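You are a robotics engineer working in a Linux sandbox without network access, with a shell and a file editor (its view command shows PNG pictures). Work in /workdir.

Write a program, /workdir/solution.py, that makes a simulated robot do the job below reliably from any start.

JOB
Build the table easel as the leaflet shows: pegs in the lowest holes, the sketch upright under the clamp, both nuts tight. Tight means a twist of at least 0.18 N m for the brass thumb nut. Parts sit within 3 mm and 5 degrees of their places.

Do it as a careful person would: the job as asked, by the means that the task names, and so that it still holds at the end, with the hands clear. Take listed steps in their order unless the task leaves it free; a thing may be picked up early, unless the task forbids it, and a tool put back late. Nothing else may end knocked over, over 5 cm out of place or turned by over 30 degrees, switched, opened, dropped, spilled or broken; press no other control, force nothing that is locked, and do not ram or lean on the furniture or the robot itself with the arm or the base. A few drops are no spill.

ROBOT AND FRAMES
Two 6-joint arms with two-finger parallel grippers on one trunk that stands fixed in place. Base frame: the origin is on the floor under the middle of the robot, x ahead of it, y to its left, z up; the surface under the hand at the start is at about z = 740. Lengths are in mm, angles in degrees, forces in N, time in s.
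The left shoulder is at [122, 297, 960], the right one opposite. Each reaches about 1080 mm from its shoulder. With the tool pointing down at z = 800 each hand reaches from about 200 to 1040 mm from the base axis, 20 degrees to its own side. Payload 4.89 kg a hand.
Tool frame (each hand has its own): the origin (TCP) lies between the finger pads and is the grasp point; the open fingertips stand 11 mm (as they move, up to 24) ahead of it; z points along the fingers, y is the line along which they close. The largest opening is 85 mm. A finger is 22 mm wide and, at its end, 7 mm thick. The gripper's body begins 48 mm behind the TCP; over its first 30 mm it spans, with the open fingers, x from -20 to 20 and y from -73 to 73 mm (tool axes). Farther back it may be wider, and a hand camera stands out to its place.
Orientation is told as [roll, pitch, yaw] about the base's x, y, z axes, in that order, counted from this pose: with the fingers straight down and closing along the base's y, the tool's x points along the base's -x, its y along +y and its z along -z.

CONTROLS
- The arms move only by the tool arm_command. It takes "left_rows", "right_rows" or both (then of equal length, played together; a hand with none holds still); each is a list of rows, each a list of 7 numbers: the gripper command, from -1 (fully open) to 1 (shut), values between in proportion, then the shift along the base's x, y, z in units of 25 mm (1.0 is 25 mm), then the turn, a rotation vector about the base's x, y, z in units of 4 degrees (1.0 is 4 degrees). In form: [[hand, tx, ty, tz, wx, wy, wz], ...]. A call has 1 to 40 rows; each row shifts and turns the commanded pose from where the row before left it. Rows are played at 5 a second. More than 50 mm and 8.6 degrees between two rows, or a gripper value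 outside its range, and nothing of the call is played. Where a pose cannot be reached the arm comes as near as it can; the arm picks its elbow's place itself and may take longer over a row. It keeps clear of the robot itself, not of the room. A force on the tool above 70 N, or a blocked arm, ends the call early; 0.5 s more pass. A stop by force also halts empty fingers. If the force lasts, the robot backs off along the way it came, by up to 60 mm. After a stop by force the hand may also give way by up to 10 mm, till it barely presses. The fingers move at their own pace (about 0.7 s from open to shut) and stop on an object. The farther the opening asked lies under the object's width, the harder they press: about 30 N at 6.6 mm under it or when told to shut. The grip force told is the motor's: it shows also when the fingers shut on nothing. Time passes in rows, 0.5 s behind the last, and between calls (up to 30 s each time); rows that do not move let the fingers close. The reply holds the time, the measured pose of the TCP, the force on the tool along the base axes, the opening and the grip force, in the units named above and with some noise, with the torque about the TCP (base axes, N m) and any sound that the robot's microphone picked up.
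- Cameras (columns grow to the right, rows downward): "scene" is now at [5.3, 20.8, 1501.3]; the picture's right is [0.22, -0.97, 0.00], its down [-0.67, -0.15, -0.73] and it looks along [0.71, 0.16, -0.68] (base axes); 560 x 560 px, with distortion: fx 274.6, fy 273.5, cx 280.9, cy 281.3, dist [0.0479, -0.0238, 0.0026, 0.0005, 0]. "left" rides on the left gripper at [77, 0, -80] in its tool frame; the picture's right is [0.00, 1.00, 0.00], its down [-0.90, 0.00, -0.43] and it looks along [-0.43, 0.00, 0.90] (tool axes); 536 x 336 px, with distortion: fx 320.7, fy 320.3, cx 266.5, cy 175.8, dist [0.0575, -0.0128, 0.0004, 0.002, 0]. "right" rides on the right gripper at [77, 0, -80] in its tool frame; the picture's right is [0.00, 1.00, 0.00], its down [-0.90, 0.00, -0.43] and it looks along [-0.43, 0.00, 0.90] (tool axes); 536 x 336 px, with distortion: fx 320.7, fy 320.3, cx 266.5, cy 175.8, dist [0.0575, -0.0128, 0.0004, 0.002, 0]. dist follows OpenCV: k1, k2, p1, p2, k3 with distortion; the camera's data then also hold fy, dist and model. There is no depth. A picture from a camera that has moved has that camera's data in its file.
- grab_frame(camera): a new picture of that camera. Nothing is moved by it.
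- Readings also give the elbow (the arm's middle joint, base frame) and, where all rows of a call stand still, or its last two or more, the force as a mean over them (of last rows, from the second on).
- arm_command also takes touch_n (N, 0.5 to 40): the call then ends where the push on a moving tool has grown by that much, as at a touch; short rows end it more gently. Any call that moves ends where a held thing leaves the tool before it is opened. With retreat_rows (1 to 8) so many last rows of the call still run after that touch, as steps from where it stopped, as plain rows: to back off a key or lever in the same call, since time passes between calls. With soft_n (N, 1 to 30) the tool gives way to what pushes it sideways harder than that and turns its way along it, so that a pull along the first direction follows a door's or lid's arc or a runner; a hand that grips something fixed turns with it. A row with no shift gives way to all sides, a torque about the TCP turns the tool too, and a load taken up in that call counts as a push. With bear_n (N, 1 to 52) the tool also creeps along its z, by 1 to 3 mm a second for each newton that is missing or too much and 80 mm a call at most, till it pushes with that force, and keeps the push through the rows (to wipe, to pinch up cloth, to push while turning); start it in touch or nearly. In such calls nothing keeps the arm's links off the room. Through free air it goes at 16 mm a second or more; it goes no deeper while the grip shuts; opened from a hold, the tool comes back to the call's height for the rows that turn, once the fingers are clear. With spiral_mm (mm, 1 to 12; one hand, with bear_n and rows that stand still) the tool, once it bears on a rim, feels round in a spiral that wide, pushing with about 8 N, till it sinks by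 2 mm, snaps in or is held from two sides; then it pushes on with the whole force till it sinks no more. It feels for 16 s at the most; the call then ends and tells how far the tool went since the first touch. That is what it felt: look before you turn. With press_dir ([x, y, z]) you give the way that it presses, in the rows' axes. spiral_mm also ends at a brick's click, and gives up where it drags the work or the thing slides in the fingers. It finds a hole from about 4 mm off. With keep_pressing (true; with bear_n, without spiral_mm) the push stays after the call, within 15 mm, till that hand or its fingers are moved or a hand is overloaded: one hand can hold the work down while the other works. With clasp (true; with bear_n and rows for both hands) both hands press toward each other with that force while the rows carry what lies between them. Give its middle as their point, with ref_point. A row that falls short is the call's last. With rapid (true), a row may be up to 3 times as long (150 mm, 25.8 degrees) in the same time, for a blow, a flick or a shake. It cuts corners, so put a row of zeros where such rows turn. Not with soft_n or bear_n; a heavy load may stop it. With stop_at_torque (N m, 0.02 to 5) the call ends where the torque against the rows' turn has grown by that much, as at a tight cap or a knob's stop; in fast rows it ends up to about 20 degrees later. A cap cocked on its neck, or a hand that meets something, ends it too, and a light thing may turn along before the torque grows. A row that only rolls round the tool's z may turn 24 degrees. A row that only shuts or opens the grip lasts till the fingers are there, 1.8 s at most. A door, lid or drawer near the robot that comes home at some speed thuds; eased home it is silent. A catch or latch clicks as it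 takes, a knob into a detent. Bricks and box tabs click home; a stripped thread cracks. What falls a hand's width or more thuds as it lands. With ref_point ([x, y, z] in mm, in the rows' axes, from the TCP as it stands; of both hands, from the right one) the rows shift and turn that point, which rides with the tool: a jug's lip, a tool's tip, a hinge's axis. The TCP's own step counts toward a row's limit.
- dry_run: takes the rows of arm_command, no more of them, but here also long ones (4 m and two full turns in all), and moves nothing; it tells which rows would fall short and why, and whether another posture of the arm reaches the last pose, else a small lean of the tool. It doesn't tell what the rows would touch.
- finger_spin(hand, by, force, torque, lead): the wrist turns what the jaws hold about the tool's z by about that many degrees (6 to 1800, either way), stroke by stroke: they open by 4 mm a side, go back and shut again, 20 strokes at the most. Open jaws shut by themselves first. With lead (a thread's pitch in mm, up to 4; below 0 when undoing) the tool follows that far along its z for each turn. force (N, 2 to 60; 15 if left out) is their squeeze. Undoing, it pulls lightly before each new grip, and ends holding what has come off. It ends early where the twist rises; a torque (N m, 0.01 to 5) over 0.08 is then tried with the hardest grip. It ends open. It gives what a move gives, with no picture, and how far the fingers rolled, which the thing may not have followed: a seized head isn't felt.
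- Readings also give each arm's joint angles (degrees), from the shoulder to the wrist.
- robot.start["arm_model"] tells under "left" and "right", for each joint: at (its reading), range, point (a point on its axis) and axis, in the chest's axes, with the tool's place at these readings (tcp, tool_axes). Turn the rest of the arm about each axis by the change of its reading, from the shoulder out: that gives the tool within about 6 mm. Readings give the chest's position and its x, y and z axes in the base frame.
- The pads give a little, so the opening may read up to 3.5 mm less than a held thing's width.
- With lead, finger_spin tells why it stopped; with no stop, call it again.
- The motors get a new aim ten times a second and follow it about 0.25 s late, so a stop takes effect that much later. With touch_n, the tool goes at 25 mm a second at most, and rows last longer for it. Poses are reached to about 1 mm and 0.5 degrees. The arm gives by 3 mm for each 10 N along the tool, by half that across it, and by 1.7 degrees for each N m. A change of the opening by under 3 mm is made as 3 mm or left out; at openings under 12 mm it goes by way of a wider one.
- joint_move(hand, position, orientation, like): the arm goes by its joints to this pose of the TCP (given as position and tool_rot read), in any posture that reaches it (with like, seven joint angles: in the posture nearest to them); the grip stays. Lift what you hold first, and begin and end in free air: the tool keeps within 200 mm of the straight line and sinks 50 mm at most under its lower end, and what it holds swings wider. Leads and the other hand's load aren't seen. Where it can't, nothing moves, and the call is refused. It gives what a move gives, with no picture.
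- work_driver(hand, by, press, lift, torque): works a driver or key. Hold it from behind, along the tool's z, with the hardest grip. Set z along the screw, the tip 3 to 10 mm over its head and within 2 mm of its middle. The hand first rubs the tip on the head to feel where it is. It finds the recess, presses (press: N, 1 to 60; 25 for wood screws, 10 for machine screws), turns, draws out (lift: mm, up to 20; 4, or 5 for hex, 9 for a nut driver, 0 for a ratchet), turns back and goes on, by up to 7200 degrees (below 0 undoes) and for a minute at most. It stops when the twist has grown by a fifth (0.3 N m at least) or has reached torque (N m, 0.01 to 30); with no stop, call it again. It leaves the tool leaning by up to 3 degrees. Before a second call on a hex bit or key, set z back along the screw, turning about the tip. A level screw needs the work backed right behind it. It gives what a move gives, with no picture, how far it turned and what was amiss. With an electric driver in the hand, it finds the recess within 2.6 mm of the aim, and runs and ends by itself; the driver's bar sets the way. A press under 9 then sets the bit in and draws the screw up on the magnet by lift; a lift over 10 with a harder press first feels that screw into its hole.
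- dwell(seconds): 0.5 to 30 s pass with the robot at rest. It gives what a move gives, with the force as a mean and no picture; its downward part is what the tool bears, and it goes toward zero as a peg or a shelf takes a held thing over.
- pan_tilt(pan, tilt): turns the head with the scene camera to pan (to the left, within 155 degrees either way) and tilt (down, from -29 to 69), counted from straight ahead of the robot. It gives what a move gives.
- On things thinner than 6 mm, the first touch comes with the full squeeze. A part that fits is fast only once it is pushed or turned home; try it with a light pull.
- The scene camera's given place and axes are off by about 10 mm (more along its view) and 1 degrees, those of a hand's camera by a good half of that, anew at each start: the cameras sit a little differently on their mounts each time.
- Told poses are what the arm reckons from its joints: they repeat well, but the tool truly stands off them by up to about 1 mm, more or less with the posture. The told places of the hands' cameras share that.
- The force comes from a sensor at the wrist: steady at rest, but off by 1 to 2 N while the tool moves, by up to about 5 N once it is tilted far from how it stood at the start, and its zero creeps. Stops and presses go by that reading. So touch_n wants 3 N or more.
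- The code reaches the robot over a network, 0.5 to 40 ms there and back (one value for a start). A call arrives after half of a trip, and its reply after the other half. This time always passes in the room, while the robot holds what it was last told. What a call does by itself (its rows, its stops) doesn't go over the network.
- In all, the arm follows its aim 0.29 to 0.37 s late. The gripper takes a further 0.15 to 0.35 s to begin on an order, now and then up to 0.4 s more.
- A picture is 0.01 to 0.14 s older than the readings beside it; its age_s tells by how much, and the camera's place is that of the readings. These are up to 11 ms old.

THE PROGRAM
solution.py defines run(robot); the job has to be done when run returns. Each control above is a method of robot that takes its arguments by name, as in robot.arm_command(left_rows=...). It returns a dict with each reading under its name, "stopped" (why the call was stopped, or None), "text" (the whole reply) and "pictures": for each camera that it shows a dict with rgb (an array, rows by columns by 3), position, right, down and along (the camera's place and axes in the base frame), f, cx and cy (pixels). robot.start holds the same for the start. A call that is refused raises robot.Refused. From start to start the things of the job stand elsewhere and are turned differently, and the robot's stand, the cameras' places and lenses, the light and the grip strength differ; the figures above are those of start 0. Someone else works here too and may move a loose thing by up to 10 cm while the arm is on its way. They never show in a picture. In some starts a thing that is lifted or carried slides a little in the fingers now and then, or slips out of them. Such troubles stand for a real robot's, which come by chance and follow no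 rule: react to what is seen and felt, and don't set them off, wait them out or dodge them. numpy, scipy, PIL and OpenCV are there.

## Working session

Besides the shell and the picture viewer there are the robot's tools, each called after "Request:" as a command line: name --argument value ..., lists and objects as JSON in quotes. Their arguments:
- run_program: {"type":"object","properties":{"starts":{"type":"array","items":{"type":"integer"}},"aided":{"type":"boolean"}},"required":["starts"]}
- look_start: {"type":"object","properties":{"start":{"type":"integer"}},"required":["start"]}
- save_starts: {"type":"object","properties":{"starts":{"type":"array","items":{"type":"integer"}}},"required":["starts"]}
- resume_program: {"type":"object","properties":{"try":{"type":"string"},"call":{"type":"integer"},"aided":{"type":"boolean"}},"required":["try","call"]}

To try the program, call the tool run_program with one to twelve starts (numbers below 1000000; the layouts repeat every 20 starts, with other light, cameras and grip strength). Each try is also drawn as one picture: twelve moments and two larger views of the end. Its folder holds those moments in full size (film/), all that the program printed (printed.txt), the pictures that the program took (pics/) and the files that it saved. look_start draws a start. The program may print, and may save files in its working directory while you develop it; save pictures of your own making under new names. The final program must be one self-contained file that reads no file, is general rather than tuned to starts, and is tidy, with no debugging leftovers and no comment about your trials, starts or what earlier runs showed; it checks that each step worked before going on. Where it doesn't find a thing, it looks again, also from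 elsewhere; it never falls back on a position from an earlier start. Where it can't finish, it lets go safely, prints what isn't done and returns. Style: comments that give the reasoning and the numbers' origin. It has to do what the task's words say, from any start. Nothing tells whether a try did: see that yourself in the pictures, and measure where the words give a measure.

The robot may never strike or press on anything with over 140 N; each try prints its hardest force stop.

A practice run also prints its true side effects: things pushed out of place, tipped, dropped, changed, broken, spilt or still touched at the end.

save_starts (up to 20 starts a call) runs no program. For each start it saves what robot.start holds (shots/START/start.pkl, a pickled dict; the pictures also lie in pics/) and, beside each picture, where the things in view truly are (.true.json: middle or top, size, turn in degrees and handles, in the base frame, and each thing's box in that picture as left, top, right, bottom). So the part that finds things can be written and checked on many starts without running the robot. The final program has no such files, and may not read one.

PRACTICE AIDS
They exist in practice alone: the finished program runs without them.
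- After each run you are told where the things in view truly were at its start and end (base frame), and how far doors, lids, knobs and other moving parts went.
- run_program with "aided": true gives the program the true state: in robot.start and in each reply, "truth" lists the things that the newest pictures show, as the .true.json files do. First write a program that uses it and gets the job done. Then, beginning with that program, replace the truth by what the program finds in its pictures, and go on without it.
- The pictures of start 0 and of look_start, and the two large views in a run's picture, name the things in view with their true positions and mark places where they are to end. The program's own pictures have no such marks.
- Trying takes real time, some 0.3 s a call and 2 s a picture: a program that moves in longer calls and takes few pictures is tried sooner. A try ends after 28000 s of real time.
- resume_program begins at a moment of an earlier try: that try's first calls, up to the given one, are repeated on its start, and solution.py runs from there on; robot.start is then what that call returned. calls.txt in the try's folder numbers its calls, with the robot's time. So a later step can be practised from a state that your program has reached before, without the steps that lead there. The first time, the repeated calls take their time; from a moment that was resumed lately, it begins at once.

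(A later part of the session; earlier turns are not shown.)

```bash
cd /workdir/dev; cat p6_room.py p7_sight.py
```

```text
# ---------------------------------------------------------------------------
# What stands where, and ways for an arm between those things.
# ---------------------------------------------------------------------------
class Thing:
    def __init__(self, kind, pose, shape=None):
        self.kind, self.pose = kind, pose
        self.shape = shape or SHAPES[kind]
        self.held = None        # its pose in the tool frame while it is carried
        self.place = None       # its pose in the base's frame once it is built in

    def solids(self):
        return placed(self.shape, self.pose)

    def hull(self):
        """Points on its solids' edges, in its own frame, at most 15 mm apart."""
        points = []
        for pose, half in self.shape.solids:
            grid = [np.linspace(-h, h, 2 + int(h / 7.5)) for h in half]
            cloud = np.array(list(itertools.product(*grid)))
            points.append(apply(pose, cloud[(np.abs(cloud) > half - 1e-6).sum(1) >= 2]))
        return np.vstack(points)

    def outline(self):
        return np.vstack([corners(*solid) for solid in self.solids()])

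    def middle(self):
        return (self.outline().min(0) + self.outline().max(0)) / 2

    def footprint(self, border=0):
        centre, size, angle = cv2.minAreaRect(self.outline()[:, :2].astype(np.float32))
        return centre, (size[0] + 2 * border, size[1] + 2 * border), angle


class Obstacles:
    """Boxes, balls and the table top, for measuring how near an arm comes to them."""

    def __init__(self, solids, balls, table):
        solids = solids + [(shift(0, 0, table - 100), np.array([2000.0, 2000.0, 100.0]))]
        back = np.array([inv(pose) for pose, _ in solids])
        self.axes, self.origins = back[:, :3, :3].reshape(-1, 3).T, back[:, :3, 3].ravel()
        self.half = np.ravel([half for _, half in solids])
        self.balls = np.reshape(balls, (-1, 4))

    def gaps(self, balls):
        out = (np.abs(balls[:, :3] @ self.axes + self.origins) - self.half).reshape(len(balls), -1, 3)
        to_boxes = np.sqrt((np.maximum(out, 0) ** 2).sum(2).min(1))
        to_balls = (cdist(balls[:, :3], self.balls[:, :3]) - self.balls[:, 3]).min(1, initial=np.inf)
        return np.minimum(to_boxes, to_balls) - balls[:, 3]


class Room:
    def __init__(self, robot):
        self.arms = [Arm(robot, "left"), Arm(robot, "right")]
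        self.table = 740.0      # as the task tells it, until the cameras have measured it
        self.top = None         # the table top's outline
        self.things = []

    def other(self, arm):
        return self.arms[arm is self.arms[0]]

    def solids(self, but=()):
        """The boxes of all things; those in a hand are first moved to where it is now."""
        for arm in self.arms:
            if arm.load:
                arm.load.pose = arm.pose @ arm.load.held
        return [s for t in self.things if t not in but for s in t.solids()]

    def obstacles(self, arm, but=(), other_at=None):
        """All that is in an arm's way, with the other arm where it is, or at the given poses."""
        other, balls = self.other(arm), []
        for pose in other_at or [other.pose]:
            posture = other.posture(pose)
            if posture:     # with 6 mm for the doubt in the arms' model
                balls += [b + [0, 0, 0, 6] for b in other.balls(pose, other.width, posture[1]) if b[3] > 7.5]
        return Obstacles(self.solids([arm.load, *but]), balls, self.table)

    def room_along(self, arm, poses, obstacles, width=None, load=None, close=False, enough=-np.inf):
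        """The least clearance along the poses; -inf where the arm cannot follow them.
        load: points that ride along, in the tool frame. close: the fingertips are meant to
        come near and their place is well known, so their clearance counts four times."""
        least, last = np.inf, None
        for T in poses:
            posture = arm.posture(T)
            if posture is None or arm.slack(posture[0]) < 3:
                return -np.inf
            if last is not None and np.abs(posture[0] - last).max() > 60:     # across a joint's stop
                return -np.inf
            last = posture[0]
            balls = arm.balls(T, max(arm.width, arm.opening) if width is None else width, posture[1])
            if load is not None:
                balls = np.vstack([balls, np.c_[apply(T, load), np.zeros(len(load))]])
            least = min(least, (obstacles.gaps(balls) * np.where(close & (balls[:, 3] < 9), 4, 1)).min())
            if least < enough:
                break
        return least

    def route(self, arm, goal, but=(), start=None):
        """Poses that lead to the goal clear of everything: straight if that is free, else
        lifted, else by way of the open air in front of the arm's shoulder."""
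        start = arm.aim if start is None else start
        obstacles = self.obstacles(arm, but)
        load = None if arm.load is None else apply(arm.load.held, arm.load.hull())
        ends = [self.room_along(arm, [T], obstacles, load=load) for T in (start, goal)]
        if ends[1] <= 0:
            return None

        def raised(T):
            return [T, T @ shift(0, 0, -70)] + [moved(T, (0, 0, dz)) for dz in (60, 130, 210, 300) if T[2, 3] + dz < self.table + 520]

        hubs = [None]
        for x, y, z in ((520, 250, 400), (520, 0, 420), (480, 380, 250), (650, 250, 480), (400, 200, 300)):
            for T in (start, goal, DOWN):
                hubs.append(T.copy())
                hubs[-1][:3, 3] = x, arm.sign * y, self.table + z
        ways = [[T for T in (start, a, hub, b, goal) if T is not None]
                for a in raised(start) for b in raised(goal) for hub in hubs]
        ways.sort(key=lambda w: np.linalg.norm(np.diff([T[:3, 3] for T in w], axis=0), axis=1).sum() + 150 * len(w))
        legs = {}

        def leg(A, B, margin):
            """25 mm is kept in the open; next to an end, nearly what the end itself has."""
            for T, room in zip((start, goal), ends):
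                if np.allclose(A, T) or np.allclose(B, T):
                    margin = min(margin, room - 2)
            key = A.tobytes(), B.tobytes(), margin
            if key not in legs:
                legs[key] = [] if np.allclose(A, B) else None
                for spin in (0, 1, -1) if legs[key] is None else ():
                    poses = between(A, B, 20, 6, spin)
                    if self.room_along(arm, [A] + poses, obstacles, load=load, enough=margin) >= margin:
                        legs[key] = between(A, B, 40, 8, spin)
                        break
            return legs[key]

        for margin in (25, 10):
            for way in ways:
                poses = []
                for A, B in zip(way, way[1:]):
                    part = leg(A, B, margin)
                    if part is None:
                        break
                    poses += part + part[-1:]       # a row's rest keeps the corner from being cut
                else:
                    return poses or [goal]
        return None

    def travel(self, arm, goal, but=()):
        poses = self.route(arm, goal, but)
        if poses is None:
            raise Trouble("no free way for the %s arm" % arm.side)
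        stopped = arm.play(poses)
        if stopped:
            raise Trouble("the %s arm stopped on its way: %s" % (arm.side, stopped))


# ---------------------------------------------------------------------------
# Finding things: by colour in a plan of the table, then exactly by their edges.
# ---------------------------------------------------------------------------
TEAL, GREY, WOOD, DARK, BRASS, UNKNOWN = range(6)
ON_TABLE = (10, 10, 0.7, 1e-3, 1e-3, 5)     # how far a resting thing's pose may be off: mm, degrees

# Kind: colour, the heights it may lie at, and the ways it can rest. The first of each is
# how the kit is laid out; the others count once the thing has fallen or is missed.
# Big things come first, as what they cover is left out of the search for the next.
LOOKS = {
    "base": (WOOD, [0], [shift()]),
    "leaflet": (GREY, [0], [shift()]),
    "canvas": (GREY, [8, 0], [shift(), rx(90), rx(-90)]),
    "block": (DARK, [0], [shift()]),
    "ledge": (WOOD, [0], [shift(), rx(173), rx(90), rx(-90)]),
    "clamp": (WOOD, [0], [shift(), FLIP, rx(90), rx(-90)]),
    "upright": (WOOD, [0], [ry(90) @ rz(90), ry(90)]),
    "rail": (WOOD, [0], [shift(), rx(90)]),
    "cup": (GREY, [0], [shift(), FLIP, ry(90)]),
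    "nut": (BRASS, [20, 0], [shift(), FLIP]),
    "washer": (BRASS, [28, 19, 0], [shift()]),
    "peg": (DARK, [0, 18], [shift(), ry(90)]),
}


def colours(view):
    """Each pixel's colour class. Against the table top, the first two tints are about
    (0.32, 0) for white and steel, (0.52, -0.33) for beech, (0.56, -0.22) for walnut and
    (0.58, -0.8) for brass; beech is lighter than the table and walnut darker."""
    red, blue, light = np.moveaxis(view.tints() - view.arm.teal, 2, 0)
    warm = (red > 0.2) & (blue < -0.22 * red)
    return np.select([view.blind, warm & (blue < -0.55), warm & (light > -0.15), warm, red > 0.18],
                     [UNKNOWN, BRASS, WOOD, DARK, GREY], TEAL).astype(np.uint8)


def share(traces):
    """The share of the edge points that have a step within a pixel."""
    miss = np.concatenate([t.miss for t in traces])
    return (np.abs(miss) < 1).sum() / (len(miss) + 3)


def fit(views, things, pivot, sigma, screens=(), reaches=(8, 4, 2.5)):
    """The move, along and about the pivot's axes, that lays the things on their edges
    together, and the share of the edges that are then met."""
    def move(x):
        return pivot @ twist(x) @ inv(pivot)

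    pairs = list(itertools.product(views, things))
    x, traces = adjust([(v, t.shape, [*screens, *(s for o in things if o is not t for s in o.solids())]) for v, t in pairs],
                       lambda x: [inv(v.pose) @ move(x) @ t.pose for v, t in pairs], sigma, reaches)
    return move(x), share(traces)


def sketch_seen(views, pose):
    """From -1 to 1: whether the canvas's front shows the yellow lemons over the blue band.
    Its edges look the same from all sides, so this tells its front and its top."""
    votes = []
    for view in views:
        if unit(apply(inv(pose), view.pose[:3, 3]))[1] < -0.2:
            blue = view.tints()[..., 1] - view.arm.teal[1]
            for xs, z, low, high in (((-35, -20, 15, 30), 52, -9, -0.4), ((-80, -70, 70, 80), 9, 0.15, 9)):
                uv = view.project(apply(pose, [(x, -8, z) for x in xs]))
                votes += [low < blue[int(v), int(u)] < high for u, v in uv[view.shows(uv)]]
    return (2 * sum(votes) - len(votes)) / (len(votes) + 2)


def figure(kind, rest):
    """A resting thing from above: its pose under the middle of its biggest solid's top,
    and that top's length, width and height."""
    if kind == "leaflet":       # it slopes, so only the strip along its foot is at one height
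        return shift(0, -20, 0), 425, 40, 10
    solids = placed(SHAPES[kind], rest)
    floor = min(corners(*s)[:, 2].min() for s in solids)
    points = corners(*max(solids, key=lambda s: round(np.prod(s[1]))))
    length, width = np.ptp(points[:, :2], axis=0)
    if kind in ROUND and abs(rest[2, 2]) > 0.9:     # from the inscribed square to one of equal area
        length = width = 1.26 * width
    return moved(rest, [*-points[:, :2].mean(0), -floor]), length, width, points[:, 2].max() - floor


class Plan:
    """The table from above, pieced together from several views."""
    CELL = 2.0
    XS, YS = np.arange(300, 1260, CELL), np.arange(-760, 840, CELL)

    def __init__(self, views, table):
        self.views, self.table = views, table
        self.labels = [colours(v) for v in views]
        # The table top is the hull of the biggest teal patch; all beside it is left out.
        patches, n = ndimage.label(ndimage.binary_opening(self.layer({TEAL: 1}, 0) > 0.5, iterations=3))
        if not n:
            raise Trouble("the table is not in view")
        cells = np.argwhere(patches == 1 + np.bincount(patches.ravel())[1:].argmax())
        self.top = cv2.convexHull(cells.astype(np.int32))[:, 0] * self.CELL + [self.XS[0], self.YS[0]]
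        for view, label in zip(views, self.labels):
            hits = view.at_height(np.indices(label.shape[::-1]).T, table)
            label[(inset(self.top, hits[:, :2]) < 0).reshape(label.shape)] = UNKNOWN

    def layer(self, worth, height):
        """For each cell at that height, the mean worth of the colours that the views show."""
        worth = np.array([worth.get(colour, 0) for colour in range(UNKNOWN + 1)], np.float32)
        coarse = [axis.reshape(-1, 8).mean(1) for axis in (self.XS, self.YS)]
        grid = np.stack(np.meshgrid(*coarse, self.table + height, indexing="ij"), -1).reshape(-1, 3)
        votes, seen = 0.0, 0.0
        for view, label in zip(self.views, self.labels):
            uv = view.project(grid).astype(np.float32).reshape(len(coarse[0]), -1, 2)
            cells = cv2.remap(label, cv2.resize(uv, (len(self.YS), len(self.XS))), None, cv2.INTER_NEAREST,
                              borderValue=UNKNOWN)
            votes, seen = votes + worth[cells], seen + (cells != UNKNOWN)
        return (votes / (seen + 0.2)).astype(np.float32)

    def search(self, colour, length, width, height):
        """Up to four places where a patch of that colour and size stands out from a 6 mm band
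        round it, each with a score that is 1 for a full patch on the bare table."""
        layer = self.layer({TEAL: -0.5, DARK: -0.5 * (colour == BRASS), colour: 0.5}, height)
        space = min(2 + 0.1 * width, 8)
        sizes = [tuple(int((s + 2 * g) / self.CELL) | 1 for s in (width, length)) for g in (0, space, space + 6)]
        areas = np.prod(sizes, axis=1).astype(np.float32)
        side = int(np.hypot(*layer.shape))
        peaks = []
        for yaw in np.arange(0, 180, 4) if length > 1.3 * width else [0]:
            M = cv2.getRotationMatrix2D((layer.shape[1] / 2, layer.shape[0] / 2), -yaw, 1)
            M[:, 2] += (side - np.array(layer.shape[::-1])) / 2
            turned = cv2.warpAffine(layer, M, (side, side))
            inner, middle, outer = (cv2.boxFilter(turned, -1, s, normalize=False) for s in sizes)
            scores = inner / areas[0] - (outer - middle) / (areas[2] - areas[1])
            for _ in range(4):
                _, score, _, at = cv2.minMaxLoc(scores)
                cv2.circle(scores, at, sizes[1][0], -1, -1)
                j, i = cv2.invertAffineTransform(M) @ [*at, 1]
                peaks.append((score, shift(self.XS[0] + i * self.CELL, self.YS[0] + j * self.CELL, self.table) @ rz(yaw)))
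        peaks.sort(key=lambda peak: -peak[0])
        kept = []
        for score, place in peaks:
            if score > max(0.12, 0.75 * peaks[0][0]) and all(gap(place, other)[0] > 0.5 * length for _, other in kept):
                kept.append((score, place))
        return kept[:4]

    def candidates(self, kind, anywhere):
        """Likely poses of a thing: the patch's score and place, and the pose under it."""
        colour, heights, rests = LOOKS[kind]
        for lift, rest in itertools.product(*([heights, rests] if anywhere else [heights[:1], rests[:1]])):
            under, length, width, height = figure(kind, rest)
            for score, place in self.search(colour, length, width, lift + height):
                for yaw in (0, 180) if length > 1.3 * width else [0]:
                    yield score, place @ rz(yaw) @ shift(0, 0, lift), under

    def find(self, kind, screens, anywhere=False):
        """The best candidate's merit, from 0 to 1, and its pose."""
        best = 0, None
        for score, place, under in self.candidates(kind, anywhere):
            move, edges = fit(self.views, [Thing(kind, place @ under)], place, ON_TABLE, screens)
            pose = move @ place @ under
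            merit = np.sqrt(score * edges) + (0.2 * sketch_seen(self.views, pose) if kind == "canvas" else 0)
            best = max(best, (merit, pose), key=lambda found: found[0])
        return best

    def brass(self, pose):
        """How much of a 12 mm square, 6 mm over the pose, shows brass."""
        i, j = ((pose[:2, 3] - [self.XS[0], self.YS[0]]) / self.CELL).astype(int)
        return self.layer({BRASS: 1}, pose[2, 3] + 6 - self.table)[i - 3:i + 4, j - 3:j + 4].mean()

    def strike_out(self, thing):
        """Leave out of further searches what a found thing accounts for."""
        for view, label in zip(self.views, self.labels):
            own = True if thing.kind in ("leaflet", "canvas", "holder", "cup") else label == LOOKS[thing.kind][0]
            label[view.covered(thing.solids(), 3) & own] = UNKNOWN


def inset(polygon, points):
    """How far each point lies inside a convex polygon that runs anticlockwise."""
    inward = unit(np.roll(polygon, -1, 0) - polygon)[:, ::-1] * [-1, 1]
    return (points @ inward.T - (polygon * inward).sum(1)).min(1)


def calibrate(arm, views, base, screens=()):
    """Measure the camera's mount and the base's pose together from views of the base, and
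    in a second round also from the finger pads, which tie the camera to the TCP. Each view
    may be off by the arm's own error: 0.5 mm and 0.1 degrees. Returns the base's pose and
    the share of its edges that were met."""
    for reaches in ((20, 14, 8, 4, 2.5), (5, 2.5, 2.5)):
        pads = [copy.copy(v) for v in views if len(reaches) == 3]
        for view in pads:
            view.blind = np.zeros_like(view.blind)

        def base_at(x):
            return base @ shift(*x[6:9]) @ rz(x[9])

        def poses(x):
            camera = arm.mount @ twist(x[:6])
            return [inv(v.tool @ twist(slip) @ camera) @ base_at(x)
                    for v, slip in zip(views, x[10:].reshape(-1, 6))] + [inv(camera)] * len(pads)

        sightings = [(v, SHAPES["base"], screens) for v in views]
        sightings += [(v, pad_shape(v.width), ()) for v in pads]
        sigma = [5, 5, 8, 0.8, 0.8, 0.8, 10, 10, 1.5, 3] + [0.5, 0.5, 0.5, 0.1, 0.1, 0.1] * len(views)
        x, traces = adjust(sightings, poses, sigma, reaches)
        base, arm.mount = base_at(x), arm.mount @ twist(x[:6])
        for view in views:
            view.hang()
    return base, share(traces[:len(views)])
```

```bash
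cd /workdir/dev; cat p8_hands.py
```

```text
# ---------------------------------------------------------------------------
# Taking things and setting them down.
# ---------------------------------------------------------------------------
HOVER = 55.0        # the hand stops this high over a grip, where its camera sees the thing
ENOUGH, AMPLE = 4.0, 14.0       # clearances: the least that is taken, and the most that counts


class Grip:
    """The tool's pose in a thing's frame.

    The fingers come down the floor's z and close along its y; their lowest corner ends at
    its origin. lean tips the hand about the closing line, above 0 with the camera up. cant
    tips it sideways, which gains 4 mm of reach a degree; the thing then rights itself
    between the pads. cost says how much less the grip is liked, in mm of clearance.
    """

    def __init__(self, floor, width, lean, cant, cost):
        lean_lift, cant_lift = np.abs(np.sin(np.radians([lean, cant]))) * [11, width / 2 + 12]
        tips = floor @ shift(0, 0, lean_lift + cant_lift)
        hand = DOWN @ ry(lean) @ shift(0, 0, -tip_reach(width))
        self.tool, self.entry = tips @ hand, tips @ rx(cant) @ hand
        self.width, self.cost = width, cost
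        self.builds = cost < 10     # the dearer ones only serve to bring a thing nearer


def all_round(step):
    return [rz(a) for a in range(0, 360, step)]


@functools.lru_cache(maxsize=None)
def grips(kind):
    """The fingertips stay 1.5 mm over what a thing lies on."""
    def plain(floor, width, cost=0, cants=(0, -8, 8)):
        return [(floor @ way, width, lean, cant, cost + abs(lean) / 8 + abs(cant) / 2)
                for way in all_round(180) for lean in (0, -18, 18, -35, 35) for cant in cants]

    def along_post(z, half):
        return shift(0, half - 1.5, z) @ rx(90) @ rz(90)

    table = {
        "base": plain(SOCKETS @ shift(0, 0, -29), 38, cants=[0]),
        # The hand leans towards the stud, so that it is above the foot when the upright
        # stands, and the camera sees the foot. The less it leans, the lower it must hold.
        "upright": [(rz(a) @ along_post(z, half), width, lean, 0, cost)
                    for a, half, width in ((0, 8, 22), (90, 11, 16))
                    for z, lean, cost in ((96, 52, 0), (82, 40, 1), (70, 28, 3))]
        + plain(along_post(120, 8), 22, 10) + plain(rz(90) @ along_post(120, 11), 16, 10),
        # Leaning, the hand is above the peg's axis at the hole, with the camera looking down on it.
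        "peg": [(shift(6, 0, 23), 13.8, -22, 0, 0), (shift(5, 0, 22), 13.8, -40, 0, 3),
                (shift(0.3, 0, 21), 13.8, -62, 0, 6), (shift(0, 0, 24), 13.8, 0, 0, 10),
                (shift(-5, 0, 22), 13.8, 40, 0, 10), (shift(5.4, 0, 30) @ ry(-90), 13.8, 0, 0, 10)],
        # The hand cannot pass between the uprights, so it holds the ledge outside them.
        "ledge": [(shift(86 * side, -9, 1.5) @ rz(90 - 90 * side * np.sign(lean)), 50, lean, 0, cost)
                  for side in (-1, 1) for lean, cost in ((48, 0), (58, 2), (-38, 4))] + plain(shift(0, -9, 1.5), 50, 10),
        "canvas": plain(shift(0, 0, CANVAS[2] - 26), CANVAS[1], cants=[0]),
        "clamp": plain(shift(0, -9, -3.5), 50),
        "rail": plain(shift(0, 0, 1.5), 24),
        # Leaning, the pads take the washer near their lower corners.
        "washer": [(shift(0, 0, -2.5), 21, 0, 0, 0), (shift(5, 0, -4), 21, 22, 0, 1), (shift(-5, 0, -4), 21, -22, 0, 3),
                   (shift(0, 0, 0), 21, 0, 0, 8)],
        "nut": [(shift(0, 0, 2), 25.6, 0, 0, 0), (shift(0, 0, 2), 25.6, 25, 0, 10)],
        "cup": [(shift(0, 0, 22), 47, lean, 0, abs(lean) / 3) for lean in (0, -15, 15)],
    }
    return [Grip(way @ floor, *rest) for floor, *rest in table[kind] for way in likenesses(kind)]


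def likenesses(kind):
    """The turns after which a thing is as before."""
    return all_round(30 if kind in ROUND else 180 if kind in ("upright", "rail") else 360)


Hold = collections.namedtuple("Hold", "merit arm grip opening place")


class Hands(Room):
    def park(self, arm):
        if gap(arm.aim, arm.rest)[0] > 20:
            self.travel(arm, arm.rest)

    def loose(self, kind=None):
        return [t for t in self.things if t.place is None and t.kind in ([kind] if kind else MOVABLE)]

    def holds(self, thing, pose, among=None, but=()):
        """The ways to take a thing that rests at the pose, or to set it down there, best
        first; among: only these ways. Wide fingers forgive more, narrow ones fit in gaps."""
        found = []
        for arm in self.arms:
            obstacles = self.obstacles(arm, [thing, *but], [self.other(arm).rest])
            choice = [Hold(-g.cost, arm, g, None, None) for g in grips(thing.kind)] if among is None else among
            for hold in (h for h in choice if h.arm is arm):
                poses = [moved(pose @ hold.grip.entry, (0, 0, dz)) for dz in (0, 25, HOVER)]
                options = []
                for spare, cost in ((22, 0), (14, 2), (9, 5)) if poses[0][2, 2] < -0.4 else ():
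                    width = hold.grip.width + spare
                    room = self.room_along(arm, poses, obstacles, width, close=True, enough=ENOUGH)
                    if room >= ENOUGH:
                        options.append((min(room, AMPLE) - cost + self.ease(arm, poses[2]), width))
                    if room == -np.inf or room >= AMPLE:
                        break
                if options:
                    merit, width = max(options)
                    found.append(hold._replace(merit=hold.merit + merit - AMPLE, opening=min(width, hold.opening or 85)))
        return sorted(found, key=lambda hold: -hold.merit)

    @staticmethod
    def ease(arm, T):
        """0 for a pose well inside the joints' ranges and on the arm's own side, else less."""
        return min(arm.slack(arm.posture(T)[0]) - 30, 0) / 6 + min(arm.sign * T[1, 3], 0) / 100

    def free_spots(self, thing, keep_off=()):
        """Poses in which the thing could rest as it does now, with 25 mm of bare table round
        it; those in easy reach and near to it come first."""
        here = thing.middle()
        lowered = moved(thing.pose, (-here[0], -here[1], self.table - thing.outline()[:, 2].min()))
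        taken = [t.footprint() for t in self.things if t is not thing] + list(keep_off)
        grid = sorted(itertools.product(range(420, 860, 30), range(-540, 570, 30)),
                      key=lambda p: abs(p[0] - 600) + 0.3 * abs(abs(p[1]) - 250) + 0.3 * np.hypot(*(p - here[:2])))
        for (x, y), yaw in itertools.product(grid, (0, 180, 90, -90, 45, -45, 135, -135)):
            trial = Thing(thing.kind, shift(x, y) @ rz(yaw) @ lowered)
            patch = trial.footprint(25)
            if inset(self.top, cv2.boxPoints(patch)).min() > 10 and not any(overlap(patch, t) for t in taken):
                yield trial.pose

    def shift_to(self, thing, spots, wanted=None):
        """Move a thing to the first of the spots that a hand can take it to, and where
        wanted(pose) holds."""
        first = self.holds(thing, thing.pose)
        for spot in itertools.islice(spots if first else (), 400):
            holds = self.holds(thing, spot, first)
            if holds and (wanted is None or wanted(spot)):
                self.take(thing, holds[0])
                self.set_down(holds[0].arm, spot)
                return True
        return False

    def sight(self, arm, thing):
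        """Find a resting thing exactly in a new picture."""
        view = arm.look()
        move, edges = fit([view], [thing], shift(*thing.middle()), ON_TABLE, self.solids([thing]), (14, 8, 4, 2.5))
        log("sight", thing.kind, untwist(inv(shift(*thing.middle())) @ move @ shift(*thing.middle())), edges)  #DEV
        shot("sight_" + thing.kind, view, [Thing(thing.kind, move @ thing.pose)], self.solids([thing]))  #DEV
        if edges < 0.5:
            raise Trouble("the %s is not where it was" % thing.kind)
        thing.pose = move @ thing.pose

    def take(self, thing, hold):
        arm, grip = hold.arm, hold.grip
        log("take", thing.kind, arm.side, "merit %.1f cost %.1f opening %d" % (hold.merit, grip.cost, hold.opening))  #DEV
        self.park(self.other(arm))
        arm.opening = hold.opening
        self.travel(arm, moved(thing.pose @ grip.entry, (0, 0, HOVER)))
        self.sight(arm, thing)
        target = thing.pose @ grip.entry
        arm.way_out = moved(target, (0, 0, HOVER))
        arm.play(between(arm.aim, moved(target, (0, 0, HOVER - 5))) + between(arm.way_out, target, 5)[1:], touch_n=5)
        off = untwist(inv(target) @ arm.pose)
        if np.linalg.norm(off[:3]) > 3.5:
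            raise Trouble("the fingers met something on the way down to the " + thing.kind)
        arm.jaws(0)
        log("  shut", off, arm.width, arm.squeeze, arm.force)  #DEV
        if not -3.5 < arm.width - grip.width < 2:
            raise Trouble("the fingers did not close on the " + thing.kind)
        # The pads centre and square the thing; only a miss in their own plane remains.
        arm.load, thing.held = thing, inv(grip.tool @ twist(off * [1, 0, 1, 0, 1, 0]))
        arm.grip = grip
        if arm.line(arm.way_out, 12):
            raise Trouble("the %s did not come up" % thing.kind)
        arm.way_out = None

    def in_hand(self, arm, view):
        """Measure how the load lies between the pads, in whose plane it may have slid."""
        thing = arm.load
        if arm.width < arm.grip.width - 3.5:
            raise Trouble("the %s has left the fingers" % thing.kind)
        screens = self.solids([thing])
        pads = arm.pose @ shift(0, 0, 12)
        tilt = 0.3 if thing.kind in ROUND else 3       # too short to show their tilt well
        move, edges = fit([view], [thing], pads, (2, 0.3, 2, 0.3, tilt, 0.3), screens, (12, 6, 3, 2.5))
        log("  in hand", untwist(inv(pads) @ move @ pads), edges)  #DEV
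        thing.held = inv(arm.pose) @ move @ thing.pose
        return edges

    def let_go(self, arm, way_out, spare=12):
        arm.jaws(arm.grip.width + spare)
        self.solids()
        arm.load.held = None
        arm.load, arm.way_out = None, way_out
        arm.line(way_out, 12)
        arm.way_out = None

    def set_down(self, arm, spot):
        thing = arm.load
        self.travel(arm, moved(spot @ inv(thing.held), (0, 0, HOVER - 15)))
        self.in_hand(arm, arm.look())
        target = spot @ inv(thing.held)
        arm.way_out = moved(target, (0, 0, HOVER))
        arm.play(between(arm.aim, moved(target, (0, 0, 25)), 8) + between(moved(target, (0, 0, 25)), moved(target, (0, 0, 4)), 4)
                 + between(moved(target, (0, 0, 4)), moved(target, (0, 0, -6)), 1), touch_n=4)
        log("  set down", arm.pose[:3, 3] - target[:3, 3], arm.force, arm.reply["stopped"])  #DEV
        if arm.pose[2, 3] > target[2, 3] + 6:
            raise Trouble("the %s met something on the way down" % thing.kind)
        self.let_go(arm, arm.way_out)


def overlap(a, b):
    return cv2.rotatedRectangleIntersection(a, b)[0] > 0
```

```bash
cd /workdir/dev; cat p9_job.py
```

```text
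# ---------------------------------------------------------------------------
# The job.
# ---------------------------------------------------------------------------
# The leaflet's steps: each part, and its place in the base's frame.
STEPS = [("upright", FEET @ shift(side * SPAN)) for side in (1, -1)]
STEPS += [("peg", FEET @ shift(side * SPAN, 8, LOW_HOLE) @ rx(90)) for side in (1, -1)]
STEPS += [("ledge", FEET @ shift(0, 0, LEDGE_Z)),
          ("canvas", FEET @ shift(0, -16.5, LEDGE_Z + BOARD)),
          ("clamp", FEET @ shift(0, 0, LEDGE_Z + BOARD + CANVAS[2])),
          ("rail", FEET @ shift(0, 0, POST))]
STEPS += [(kind, FEET @ shift(side * SPAN, 0, POST + BOARD + z)) for kind, z in (("washer", 0), ("nut", 2)) for side in (-1, 1)]
STEPS += [("cup", RECESS @ shift(0, 0, -4))]
COUNTS = collections.Counter(kind for kind, _ in STEPS)
MOVABLE = list(COUNTS)
LIGHT = ("upright", "peg", "ledge", "clamp", "rail", "cup")     # these may be laid aside
RETREAT = 45.0      # how far the hand backs straight off a seated part

# How a part goes home along its own z. gates: how far from its place it must pass a rim, the
# first where it meets its mates; stop: how far from its place the fingers must leave it;
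# push: the force that shows that it is home, in N; aside: how far in front it is held while
# the camera measures the mates that it would hide.
Fitting = collections.namedtuple("Fitting", "gates stop push aside")
FITTINGS = {
    "upright": Fitting([SOCKET_DEPTH], 0, 12, 0),
    "peg": Fitting([16], 0, 28, 0),
    "ledge": Fitting([STUD_TIP - LEDGE_Z, POST - LEDGE_Z], 0, 5, 42),
    "canvas": Fitting([6], 0, 3, 15),
    "clamp": Fitting([49, 21, 6], 0, 6, 42),
    "rail": Fitting([STUD_TIP - POST], 0, 6, 30),
    "washer": Fitting([10], 4.5, 3, 0),
    "nut": Fitting([8], 0, 3, 0),
    "cup": Fitting([4], 0, 4, 0),
}

# The camera's x, y (to the arm's own side) and height over the table, the tool's pitch and
# yaw, and the opening. Together the two arms' views cover the table from several sides.
SURVEY = [(560, 420, 540, 15, 0, 85), (730, 400, 500, -5, 0, 50), (780, 440, 450, 5, -75, 85),
          (680, 90, 490, -5, 0, 85), (540, 70, 520, 15, 0, 50), (620, 40, 450, 5, 70, 85)]
# Close views of the base: the tool's pitch and yaw, the distance and the opening.
CLOSE_UPS = [(0, 0, 400, 85), (-25, 70, 330, 60), (-30, 0, 280, 85), (-10, -45, 360, 60), (10, -90, 400, 85)]


class Job(Hands):
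    base = None

    def built(self, kinds=None):
        return [t for t in self.things if t.place is not None and (kinds is None or t.kind in kinds)]

    def move_easel(self, move):
        for thing in self.built():
            thing.pose = move @ thing.pose

    # -- Looking ------------------------------------------------------------
    def tour(self, round_number):
        """Views of the whole table; each further round takes them from other places. What
        stands there may be unknown, so the arms stay over the canvas and the leaflet."""
        unknown = [Thing("unknown", shift(x, 0, self.table), plain_shape((depth, 1600, height)))
                   for x, depth, height in ((600, 400, 140), (1100, 640, 275))]
        self.things += unknown
        dx, dy, dyaw = ((0, 0, 0), (-50, 70, 25), (20, -70, -25))[round_number % 3]
        views = []
        try:
            for arm in self.arms:
                self.park(self.other(arm))
                for x, y, height, pitch, yaw, arm.opening in SURVEY:
                    tool = rz(arm.sign * (yaw + dyaw)) @ ry(pitch) @ DOWN
                    eye = np.array([x + dx, arm.sign * (y + dy), self.table + height])
                    views += self.view_from(arm, moved(tool, eye - (tool @ CAMERA)[:3, 3]))
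        finally:
            self.things = [t for t in self.things if t not in unknown]
        return views

    def view_from(self, arm, tool):
        """A list of one view, or of none if the arm cannot get there."""
        poses = self.route(arm, tool)
        return [] if poses is None or arm.play(poses) else [arm.look()]

    def first_sight(self, views):
        """Learn the table's tints, and the cameras' mounts from the base, which way round
        ever its edges fit best."""
        for arm in self.arms:
            tints = np.vstack([v.tints()[~v.blind] for v in views if v.arm is arm])
            arm.teal = np.median(tints[tints[:, 0] < -0.13], 0)
        trials = []
        for _, place, under in Plan(views, self.table).candidates("base", False):
            results = []
            for arm in self.arms:
                arm.mount = CAMERA
                results.append((*calibrate(arm, [v for v in views if v.arm is arm], place @ under), arm.mount))
            trials.append((sum(edges for _, edges, _ in results) / 2, results))
        edges, results = max(trials, key=lambda trial: trial[0], default=(0, None))
        log("first sight", edges, [(untwist(inv(CAMERA) @ m), b[2, 3]) for b, _, m in results])  #DEV
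        if edges < 0.6:
            raise Trouble("the base is not in sight")
        for arm, (_, _, mount) in zip(self.arms, results):
            arm.mount = mount
        for view in views:
            view.hang()
        self.table = np.mean([base[2, 3] for base, _, _ in results])
        self.base = Thing("base", results[0][0])
        self.base.place = shift()
        self.things = [self.base]

    def survey(self, round_number):
        """Find the easel and all loose things anew."""
        views = self.tour(round_number)
        if self.base is None:
            self.first_sight(views)
        plan = Plan(views, self.table)
        if self.top is None:
            self.top = plan.top
        self.things = self.built()
        guesses = [self.base.pose] + [place @ under for _, place, under in plan.candidates("base", False)]
        fits = []
        for guess in guesses:
            parts = [Thing(t.kind, guess @ t.place) for t in self.things]
            move, edges = fit(views, parts, guess, ON_TABLE, (), (14, 8, 4, 2.5))
            fits.append((edges, move @ guess))
        edges, pose = max(fits, key=lambda found: found[0])
        if edges < 0.4:
            raise Trouble("the easel is not in sight")
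        self.move_easel(pose @ inv(self.base.pose))
        for thing in self.things:
            plan.strike_out(thing)

        def add(kind, pose):
            self.things.append(Thing(kind, pose))
            plan.strike_out(self.things[-1])

        def missing(kind):
            return COUNTS.get(kind, 1) - sum(t.kind == kind for t in self.things)

        for kind in LOOKS:
            for _ in range(missing(kind)):
                merit, pose = plan.find(kind, self.solids())
                if merit < 0.6 and kind in MOVABLE:
                    merit, pose = plan.find(kind, self.solids(), anywhere=True)
                log("  found", kind, "%.2f" % merit, pose is not None and (pose[:3, 3], round(heading(pose[:3, 0]))))  #DEV
                if merit < 0.45:
                    break
                add(kind, pose)
                if kind == "canvas" and pose[2, 3] > self.table + 4 and pose[2, 2] > 0.9:
                    add("holder", moved(pose, (0, 0, -8)))
                if kind == "block":
                    self.things[-1].pose = block = max((pose, pose @ rz(180)), key=lambda T: sum(
                        plan.brass(T @ seat) for seat in SEATS["nut"] + SEATS["washer"]))
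                    for small, seats in SEATS.items():
                        for seat in seats:
                            part = Thing(small, block @ seat)
                            move, edges = fit(views, [part], part.pose, (2, 2, 0.7, 1e-3, 1e-3, 1e-3), self.solids())
                            log("  seat", small, edges, plan.brass(part.pose))  #DEV
                            if missing(small) and (edges > 0.7 if small == "peg" else plan.brass(part.pose) > 0.35):
                                add(small, move @ part.pose)

    def measure(self):
        """Close views of the base fix each camera's mount more exactly than the far ones."""
        centre, heights = apply(self.base.pose, (0, 0, 30)), []
        for arm in self.arms:
            self.park(self.other(arm))
            views = []
            for pitch, yaw, distance, arm.opening in CLOSE_UPS:
                tool = rz(-arm.sign * yaw) @ ry(pitch) @ DOWN
                views += self.view_from(arm, moved(tool, centre - apply(tool @ CAMERA, (0, 0, distance))))
            mount = arm.mount
            pose, edges = calibrate(arm, views, self.base.pose, self.solids([self.base]))
            log("measure", arm.side, len(views), edges, untwist(inv(CAMERA) @ arm.mount), pose[:3, 3], heading(pose[:3, 0]))  #DEV
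            if edges < 0.6:
                arm.mount = mount
                raise Trouble("the base is not where it was")
            self.base.pose = pose
            heights.append(pose[2, 3])
        for thing in self.things:
            thing.pose = moved(thing.pose, (0, 0, np.mean(heights) - (pose[2, 3] if thing is self.base else self.table)))
        self.table = np.mean(heights)

    # -- Planning -----------------------------------------------------------
    def seatings(self, thing, place):
        """The arms and grips that can seat a thing, each with its best turn of the place."""
        fitting = FITTINGS[thing.kind]
        found = {}
        for arm in self.arms:
            obstacles = self.obstacles(arm, [thing], [self.other(arm).rest])

            def merit(goal, grip):
                way_in = [goal @ shift(0, -fitting.aside, fitting.gates[0] + 25) @ grip.tool]
                way_in += [goal @ shift(0, 0, h) @ grip.tool for h in np.linspace(fitting.gates[0] + 8, fitting.stop, 4)]
                # A peg is seen best, and the hand is highest, with the camera straight above it.
                if way_in[0][2, 2] > -0.3 or (thing.kind == "peg" and abs(way_in[0][2, 1]) > 0.2):
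                    return -np.inf
                room = self.room_along(arm, way_in, obstacles, grip.width, close=True, enough=ENOUGH)
                if room >= ENOUGH:
                    way_out = [way_in[-1] @ shift(0, 0, -d) for d in (0, 20, RETREAT)]
                    room = min(room, self.room_along(arm, way_out, obstacles, grip.width + 12, close=True))
                return min(room, AMPLE) - AMPLE + self.ease(arm, way_in[0]) if room >= ENOUGH else -np.inf

            known = {}      # many pairs of grip and turn put the tool in the same pose
            for grip, way in itertools.product((g for g in grips(thing.kind) if g.builds), likenesses(thing.kind)):
                key = ((way @ grip.tool).round(3) + 0).tobytes()
                if key not in known:
                    known[key] = merit(self.base.pose @ place @ way, grip)
                if known[key] - grip.cost > found.get((arm, grip), [-np.inf])[0]:
                    found[arm, grip] = Hold(known[key] - grip.cost, arm, grip, None, place @ way)
        return list(found.values())

    def best_way(self, kind, place):
        """The holds that can seat a part of that kind; and the best of them that can also
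        take one where it lies, or None, with that part."""
        if not self.loose(kind):
            raise Trouble("no %s is in sight" % kind)
        among = self.seatings(self.loose(kind)[0], place)
        options = [(hold, thing) for thing in self.loose(kind) for hold in self.holds(thing, thing.pose, among)]
        return among, *max(options, key=lambda option: option[0].merit, default=(None, self.loose(kind)[0]))

    def rehearse(self, base_pose, skip=()):
        """Go through the steps in thought, with the base at that pose. Yields for each the
        room as it will then be and the result of best_way. The skipped things are left out."""
        stage = copy.copy(self)
        stage.base = Thing("base", base_pose)
        stage.things = [stage.base] + [t for t in self.things if t is not self.base and t not in skip]
        for kind, place in STEPS:
            if stage.loose(kind):
                among, hold, thing = stage.best_way(kind, place)
                yield stage, among, hold, thing
                stage.things.remove(thing)
            stage.things.append(Thing(kind, base_pose @ place))
            stage.things[-1].place = place

    def base_spot(self):
        """Where to build: facing the robot and about 600 mm ahead, as the arms hardly reach
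        the nuts beyond 700. Costs are in mm from there. Parts in the way can be laid aside;
        the block, the canvas and the leaflet stay where they are."""
        others = [(t, t.footprint()) for t in self.things if t is not self.base]
        wishes = [(shift(x, y, self.table) @ rz(yaw - 90), 0) for x in range(540, 730, 10)
                  for y in range(-160, 170, 10) for yaw in range(-30, 31, 10)] + [(self.base.pose, -60)]
        options = []
        for pose, cost in wishes:
            x, y, askew = pose[0, 3], pose[1, 3], abs(wrap(heading(pose[:3, 0]) + 90))
            cost += 0.5 * abs(x - 600) + 2 * max(x - 680, 0) + 0.2 * abs(y) + 0.5 * askew + 5 * max(askew - 30, 0)
            patch = Thing("base", pose).footprint(0 if pose is self.base.pose else 15)
            in_way = [t for t, other in others if overlap(patch, other)]
            if inset(self.top, cv2.boxPoints(patch)).min() > 0 and all(t.kind in LIGHT for t in in_way):
                options.append((cost + 40 * len(in_way), pose, in_way))
        best, tried = (np.inf, None, None), []
        for cost, pose, in_way in sorted(options, key=lambda option: option[0]):
            if cost >= best[0] or len(tried) == 14:
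                break
            if all(distance + 2 * angle > 45 for distance, angle in (gap(pose, other) for other in tried)):
                tried.append(pose)
                for _, among, hold, thing in self.rehearse(pose, in_way):
                    # A washer laid on the bare table is hard to take up again.
                    cost += 4 * max(-hold.merit - 6, 0) if hold else 50 if among and thing.kind != "washer" else 250
                    if cost >= best[0]:
                        break
                log("  spot", pose[:2, 3], round(heading(pose[:3, 0]) + 90), len(in_way), cost, thing.kind)  #DEV
                best = min(best, (cost, pose, in_way), key=lambda option: option[0])
        if best[1] is None:
            raise Trouble("there is no room for the base")
        return best[1:]

    def place_base(self):
        pose, in_way = self.base_spot()
        for thing in in_way:
            if not self.shift_to(thing, self.free_spots(thing, [Thing("base", pose).footprint(40)])):
                raise Trouble("the %s cannot be laid aside" % thing.kind)
        if pose is not self.base.pose and not self.shift_to(self.base, [pose]):
            raise Trouble("the base cannot be moved")

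    def prepare(self):
        """Move what the growing easel would bar from the hands, while it can still be had."""
        for stage, among, hold, thing in self.rehearse(self.base.pose):
            if hold is None and not stage.holds(thing, thing.pose):
                self.shift_to(thing, self.free_spots(thing, [self.base.footprint(40)]),
                              lambda spot: stage.holds(thing, spot, among))

    # -- Building -----------------------------------------------------------
    def build(self, kind, place):
        """Fetch a part and seat it. One that no grip takes straight there is first laid
        down where one does, or freed of a neighbour."""
        keep_off = [self.base.footprint(40)]
        for _ in range(3):
            among, hold, thing = self.best_way(kind, place)
            if hold:
                self.take(thing, hold)
                return self.seat(hold.arm, hold.place)
            if not among:
                break
            if any(self.shift_to(thing, self.free_spots(thing, keep_off), lambda spot: self.holds(thing, spot, among))
                   for thing in self.loose(kind)):
                continue
            neighbours = [t for thing in self.loose(kind) if not self.holds(thing, thing.pose) for t in self.loose()
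                          if t is not thing and t.kind in LIGHT and self.holds(thing, thing.pose, but=[t])]
            if not any(self.shift_to(t, self.free_spots(t, keep_off + [t.footprint(30)])) for t in neighbours):
                break
        raise Trouble("no hand can bring a %s to its place" % kind)

    def brace(self, arm, busy):
        """Press the base down while the other hand goes through the busy poses: a peg takes
        more force than makes the base slide. The press is at the peg's end of the base, else
        the base would swing round it, and off the rear edge, else it would tip."""
        obstacles = self.obstacles(arm, [self.base], busy)
        with_base = self.obstacles(arm, (), busy)
        options = []
        side = np.sign(apply(inv(self.base.pose), busy[0][:3, 3])[0])
        for y, out, lean, roll in itertools.product((-30, -10, 10, 30), (0, 30, 60, -30), (20, 32, 45), range(0, 360, 45)):
            point = self.base.pose @ shift(111 * side, y, 18)
            touch = point @ rz(90 - (90 - out) * side) @ ry(lean) @ rz(roll) @ shift(0, 0, 24) @ DOWN
            poses = [moved(touch, (0, 0, dz)) for dz in (10, 30, 50)]
            room = self.room_along(arm, poses, obstacles, 0, enough=10)
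            if room >= 10 and self.room_along(arm, poses, with_base, 0) > 3:
                options.append((min(room, 25) - lean / 5 + self.ease(arm, touch), touch))
        arm.opening = 0
        for _, touch in sorted(options, key=lambda option: -option[0])[:8]:
            poses = self.route(arm, moved(touch, (0, 0, 50)))
            if poses is not None:
                log("  brace", _, apply(inv(self.base.pose), touch[:3, 3]), touch[:3, 2])  #DEV
                if arm.play(poses):
                    break
                arm.way_out = arm.aim
                arm.line(moved(touch, (0, 0, 14)))
                arm.play([arm.aim] * 10, bear_n=48, press_dir=[0, 0, -1], keep_pressing=True)
                log("  braced", arm.pose[:3, 3] - touch[:3, 3], arm.force, extra(arm))  #DEV
                return
        raise Trouble("the free hand cannot hold the base")

    def sight_easel(self, view, but=None):
        easel = [t for t in self.built() if t is not but]
        move, edges = fit([view], easel, self.base.pose, ON_TABLE, self.solids(easel))
        log("  easel", untwist(inv(self.base.pose) @ move @ self.base.pose), edges)  #DEV
        if edges < 0.4:
            shot("lost", view, easel)  #DEV
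            raise Trouble("the easel is not where it was")
        self.move_easel(move)

    def line_up(self, arm, place, first):
        """Measure the load and its mates in one picture, so that the camera's own errors
        cancel, and return the pose that the load is to end in."""
        thing, view = arm.load, arm.look()
        self.in_hand(arm, view)
        if first:
            self.sight_easel(view)
        mates = sorted(self.built(["upright"]), key=lambda t: gap(t.place, place)[0])
        if thing.kind in ("upright", "cup"):
            mates = [self.base]
        elif thing.kind in ROUND:
            mates = mates[:1]
        for mate in mates:
            # An upright has 0.65 degrees of play in its socket, which is 2.7 mm at its top.
            pivot, sigma = (self.base.pose @ place, (1.5, 1.5, 1, 0.3, 0.3, 0.3)) if mate is self.base else \
                (mate.pose @ shift(0, 0, SOCKET_DEPTH / 2), (1.2, 1.2, 0.7, 0.6, 0.6, 0.3))
            move, edges = fit([view], [mate], pivot, sigma, self.solids([mate]), (10, 5, 2.5))
            mate.pose = move @ mate.pose
            log("  mate", untwist(inv(pivot) @ move @ pivot), edges, "top", apply(inv(self.base.pose @ mate.place) @ mate.pose, (0, 0, POST)) - [0, 0, POST])  #DEV
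        shot("line_" + thing.kind, view, mates + [Thing(thing.kind, arm.pose @ thing.held)], self.solids(mates + [thing]))  #DEV
        one, two = (t.pose @ inv(t.place) @ place for t in (mates[0], mates[-1]))
        return one @ twist(untwist(inv(one) @ two) / 2)

    def press(self, arm, goal, fitting):
        """Go along the goal's z until the push is reached, in short steps at the gates,
        giving way to side forces. Returns how far the load then is from its place."""
        idle, twist0 = arm.force, arm.torque
        for _ in range(70):
            left = (inv(goal) @ arm.pose @ arm.load.held)[2, 3]
            force = (arm.force - idle) @ goal[:3, :3]
            log("    ", untwist(inv(goal) @ arm.pose @ arm.load.held), force, (arm.torque - twist0) @ goal[:3, :3], arm.width, extra(arm))  #DEV
            if force[2] > fitting.push or left < (fitting.stop or -4):
                break
            step = np.clip(min(left - gate - 1 for gate in fitting.gates + [0] if left > gate - 5), 2.5, 18)
            # The arm bends by 0.15 mm a newton sideways; under 1.5 N the reading is noise.
            give = np.where(np.abs(force[:2]) > 1.5, 0.15 * force[:2], 0)
            if arm.line(moved(arm.aim, goal[:3, :3] @ [*give, -step]), 4.5, touch_n=fitting.push + 4):
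                log("    stopped", arm.reply["stopped"], arm.force)  #DEV
                break
        return (inv(goal) @ arm.pose @ arm.load.held)[2, 3]

    def seat(self, arm, place):
        thing, fitting = arm.load, FITTINGS[arm.load.kind]
        helper = self.other(arm)

        def tool(height, aside=0):
            return goal @ shift(0, -aside, height) @ inv(thing.held)

        goal, mouth = self.base.pose @ place, fitting.gates[0]
        self.travel(arm, tool(mouth + 25, fitting.aside))
        if thing.kind == "peg":
            self.brace(helper, [tool(mouth + 25), tool(0), tool(0) @ shift(0, 0, -RETREAT)])
        goal = self.line_up(arm, place, True)
        arm.way_out = tool(mouth + 25)
        arm.play(between(arm.aim, tool(mouth + 20, fitting.aside), 8)
                 + between(tool(mouth + 20, fitting.aside), tool(mouth + 10), 12) + [tool(mouth + 5)])
        if not fitting.aside:
            goal = self.line_up(arm, place, False)
        arm.settle(tool(mouth + 2))
        left = self.press(arm, goal, fitting)
        if thing.kind == "nut":
            self.screw(arm)
        elif left > fitting.stop + 2.5:
            raise Trouble("the %s sticks %.0f mm short of its place" % (thing.kind, left))
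        else:
            arm.line(moved(arm.pose, goal[:3, 2] * 0.5))
        self.let_go(arm, arm.pose @ shift(0, 0, -RETREAT))
        thing.place, thing.pose = place, goal
        if helper.way_out is not None:
            helper.line(helper.way_out)
            helper.way_out = None
            self.park(helper)
        view = arm.look()
        self.sight_easel(view, thing)
        move, edges = fit([view], [thing], thing.pose, (2, 2, 4, 1, 1, 1), self.solids([thing]))
        log("  result", untwist(inv(thing.pose) @ move @ thing.pose), edges)  #DEV
        shot("done_" + thing.kind, view, [t for t in self.built() if t is not thing] + [Thing(thing.kind, move @ thing.pose)])  #DEV

    def screw(self, arm):
        for _ in range(4):
            top = arm.pose
            arm.read(arm.robot.finger_spin(hand=arm.side, by=1800, force=20, torque=0.28, lead=1.0))
            arm.aim = arm.pose
            log("    spin", untwist(inv(top) @ arm.pose), arm.width, arm.force, arm.torque, arm.reply["stopped"], extra(arm))  #DEV
            if arm.reply["stopped"]:
                break

    # -- After a mishap -----------------------------------------------------
    def clear_hands(self):
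        """Back out of close quarters, and put down what a hand still holds."""
        for arm in self.arms:
            if arm.load and arm.width < arm.grip.width - 3.5:
                self.things.remove(arm.load)
                arm.load = None
            if arm.way_out is not None:
                if not arm.load and arm.squeeze > 10 and arm.width > 1:
                    arm.jaws(arm.width + 12)
                arm.line(arm.way_out, 8)
                arm.way_out = None
        for arm in self.arms:
            if arm.load:
                self.park(self.other(arm))
                self.put_away(arm)

    def put_away(self, arm):
        raise Trouble("put away")


def run(robot):
    job = Job(robot)
    tasks = [("setting the base", job.place_base), ("measuring", job.measure), ("making room", job.prepare)]
    tasks += [("fitting the " + kind, functools.partial(job.build, kind, place)) for kind, place in STEPS]
    troubles, unsure = 0, True
    DEV["W"], total = job, len(tasks)  #DEV
    if RESUME: del tasks[:restore(job, pickle.loads(base64.b64decode(RESUME)))]; unsure = False  #DEV
    while tasks and troubles < 12:
        try:
            if unsure:
                job.clear_hands()
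                job.survey(troubles)
                unsure = False
                checkpoint(job, total - len(tasks))  #DEV
            tasks[0][1]()
            del tasks[0]
            checkpoint(job, total - len(tasks))  #DEV
            if total - len(tasks) >= STOP: return  #DEV
        except (Trouble, robot.Refused) as trouble:
            print("While %s: %s." % (tasks[0][0], trouble))
            log("TROUBLE", [extra(a) for a in job.arms])  #DEV
            if STRICT: return  #DEV
            troubles, unsure = troubles + 1, True
    for arm in job.arms:
        job.park(arm)
```

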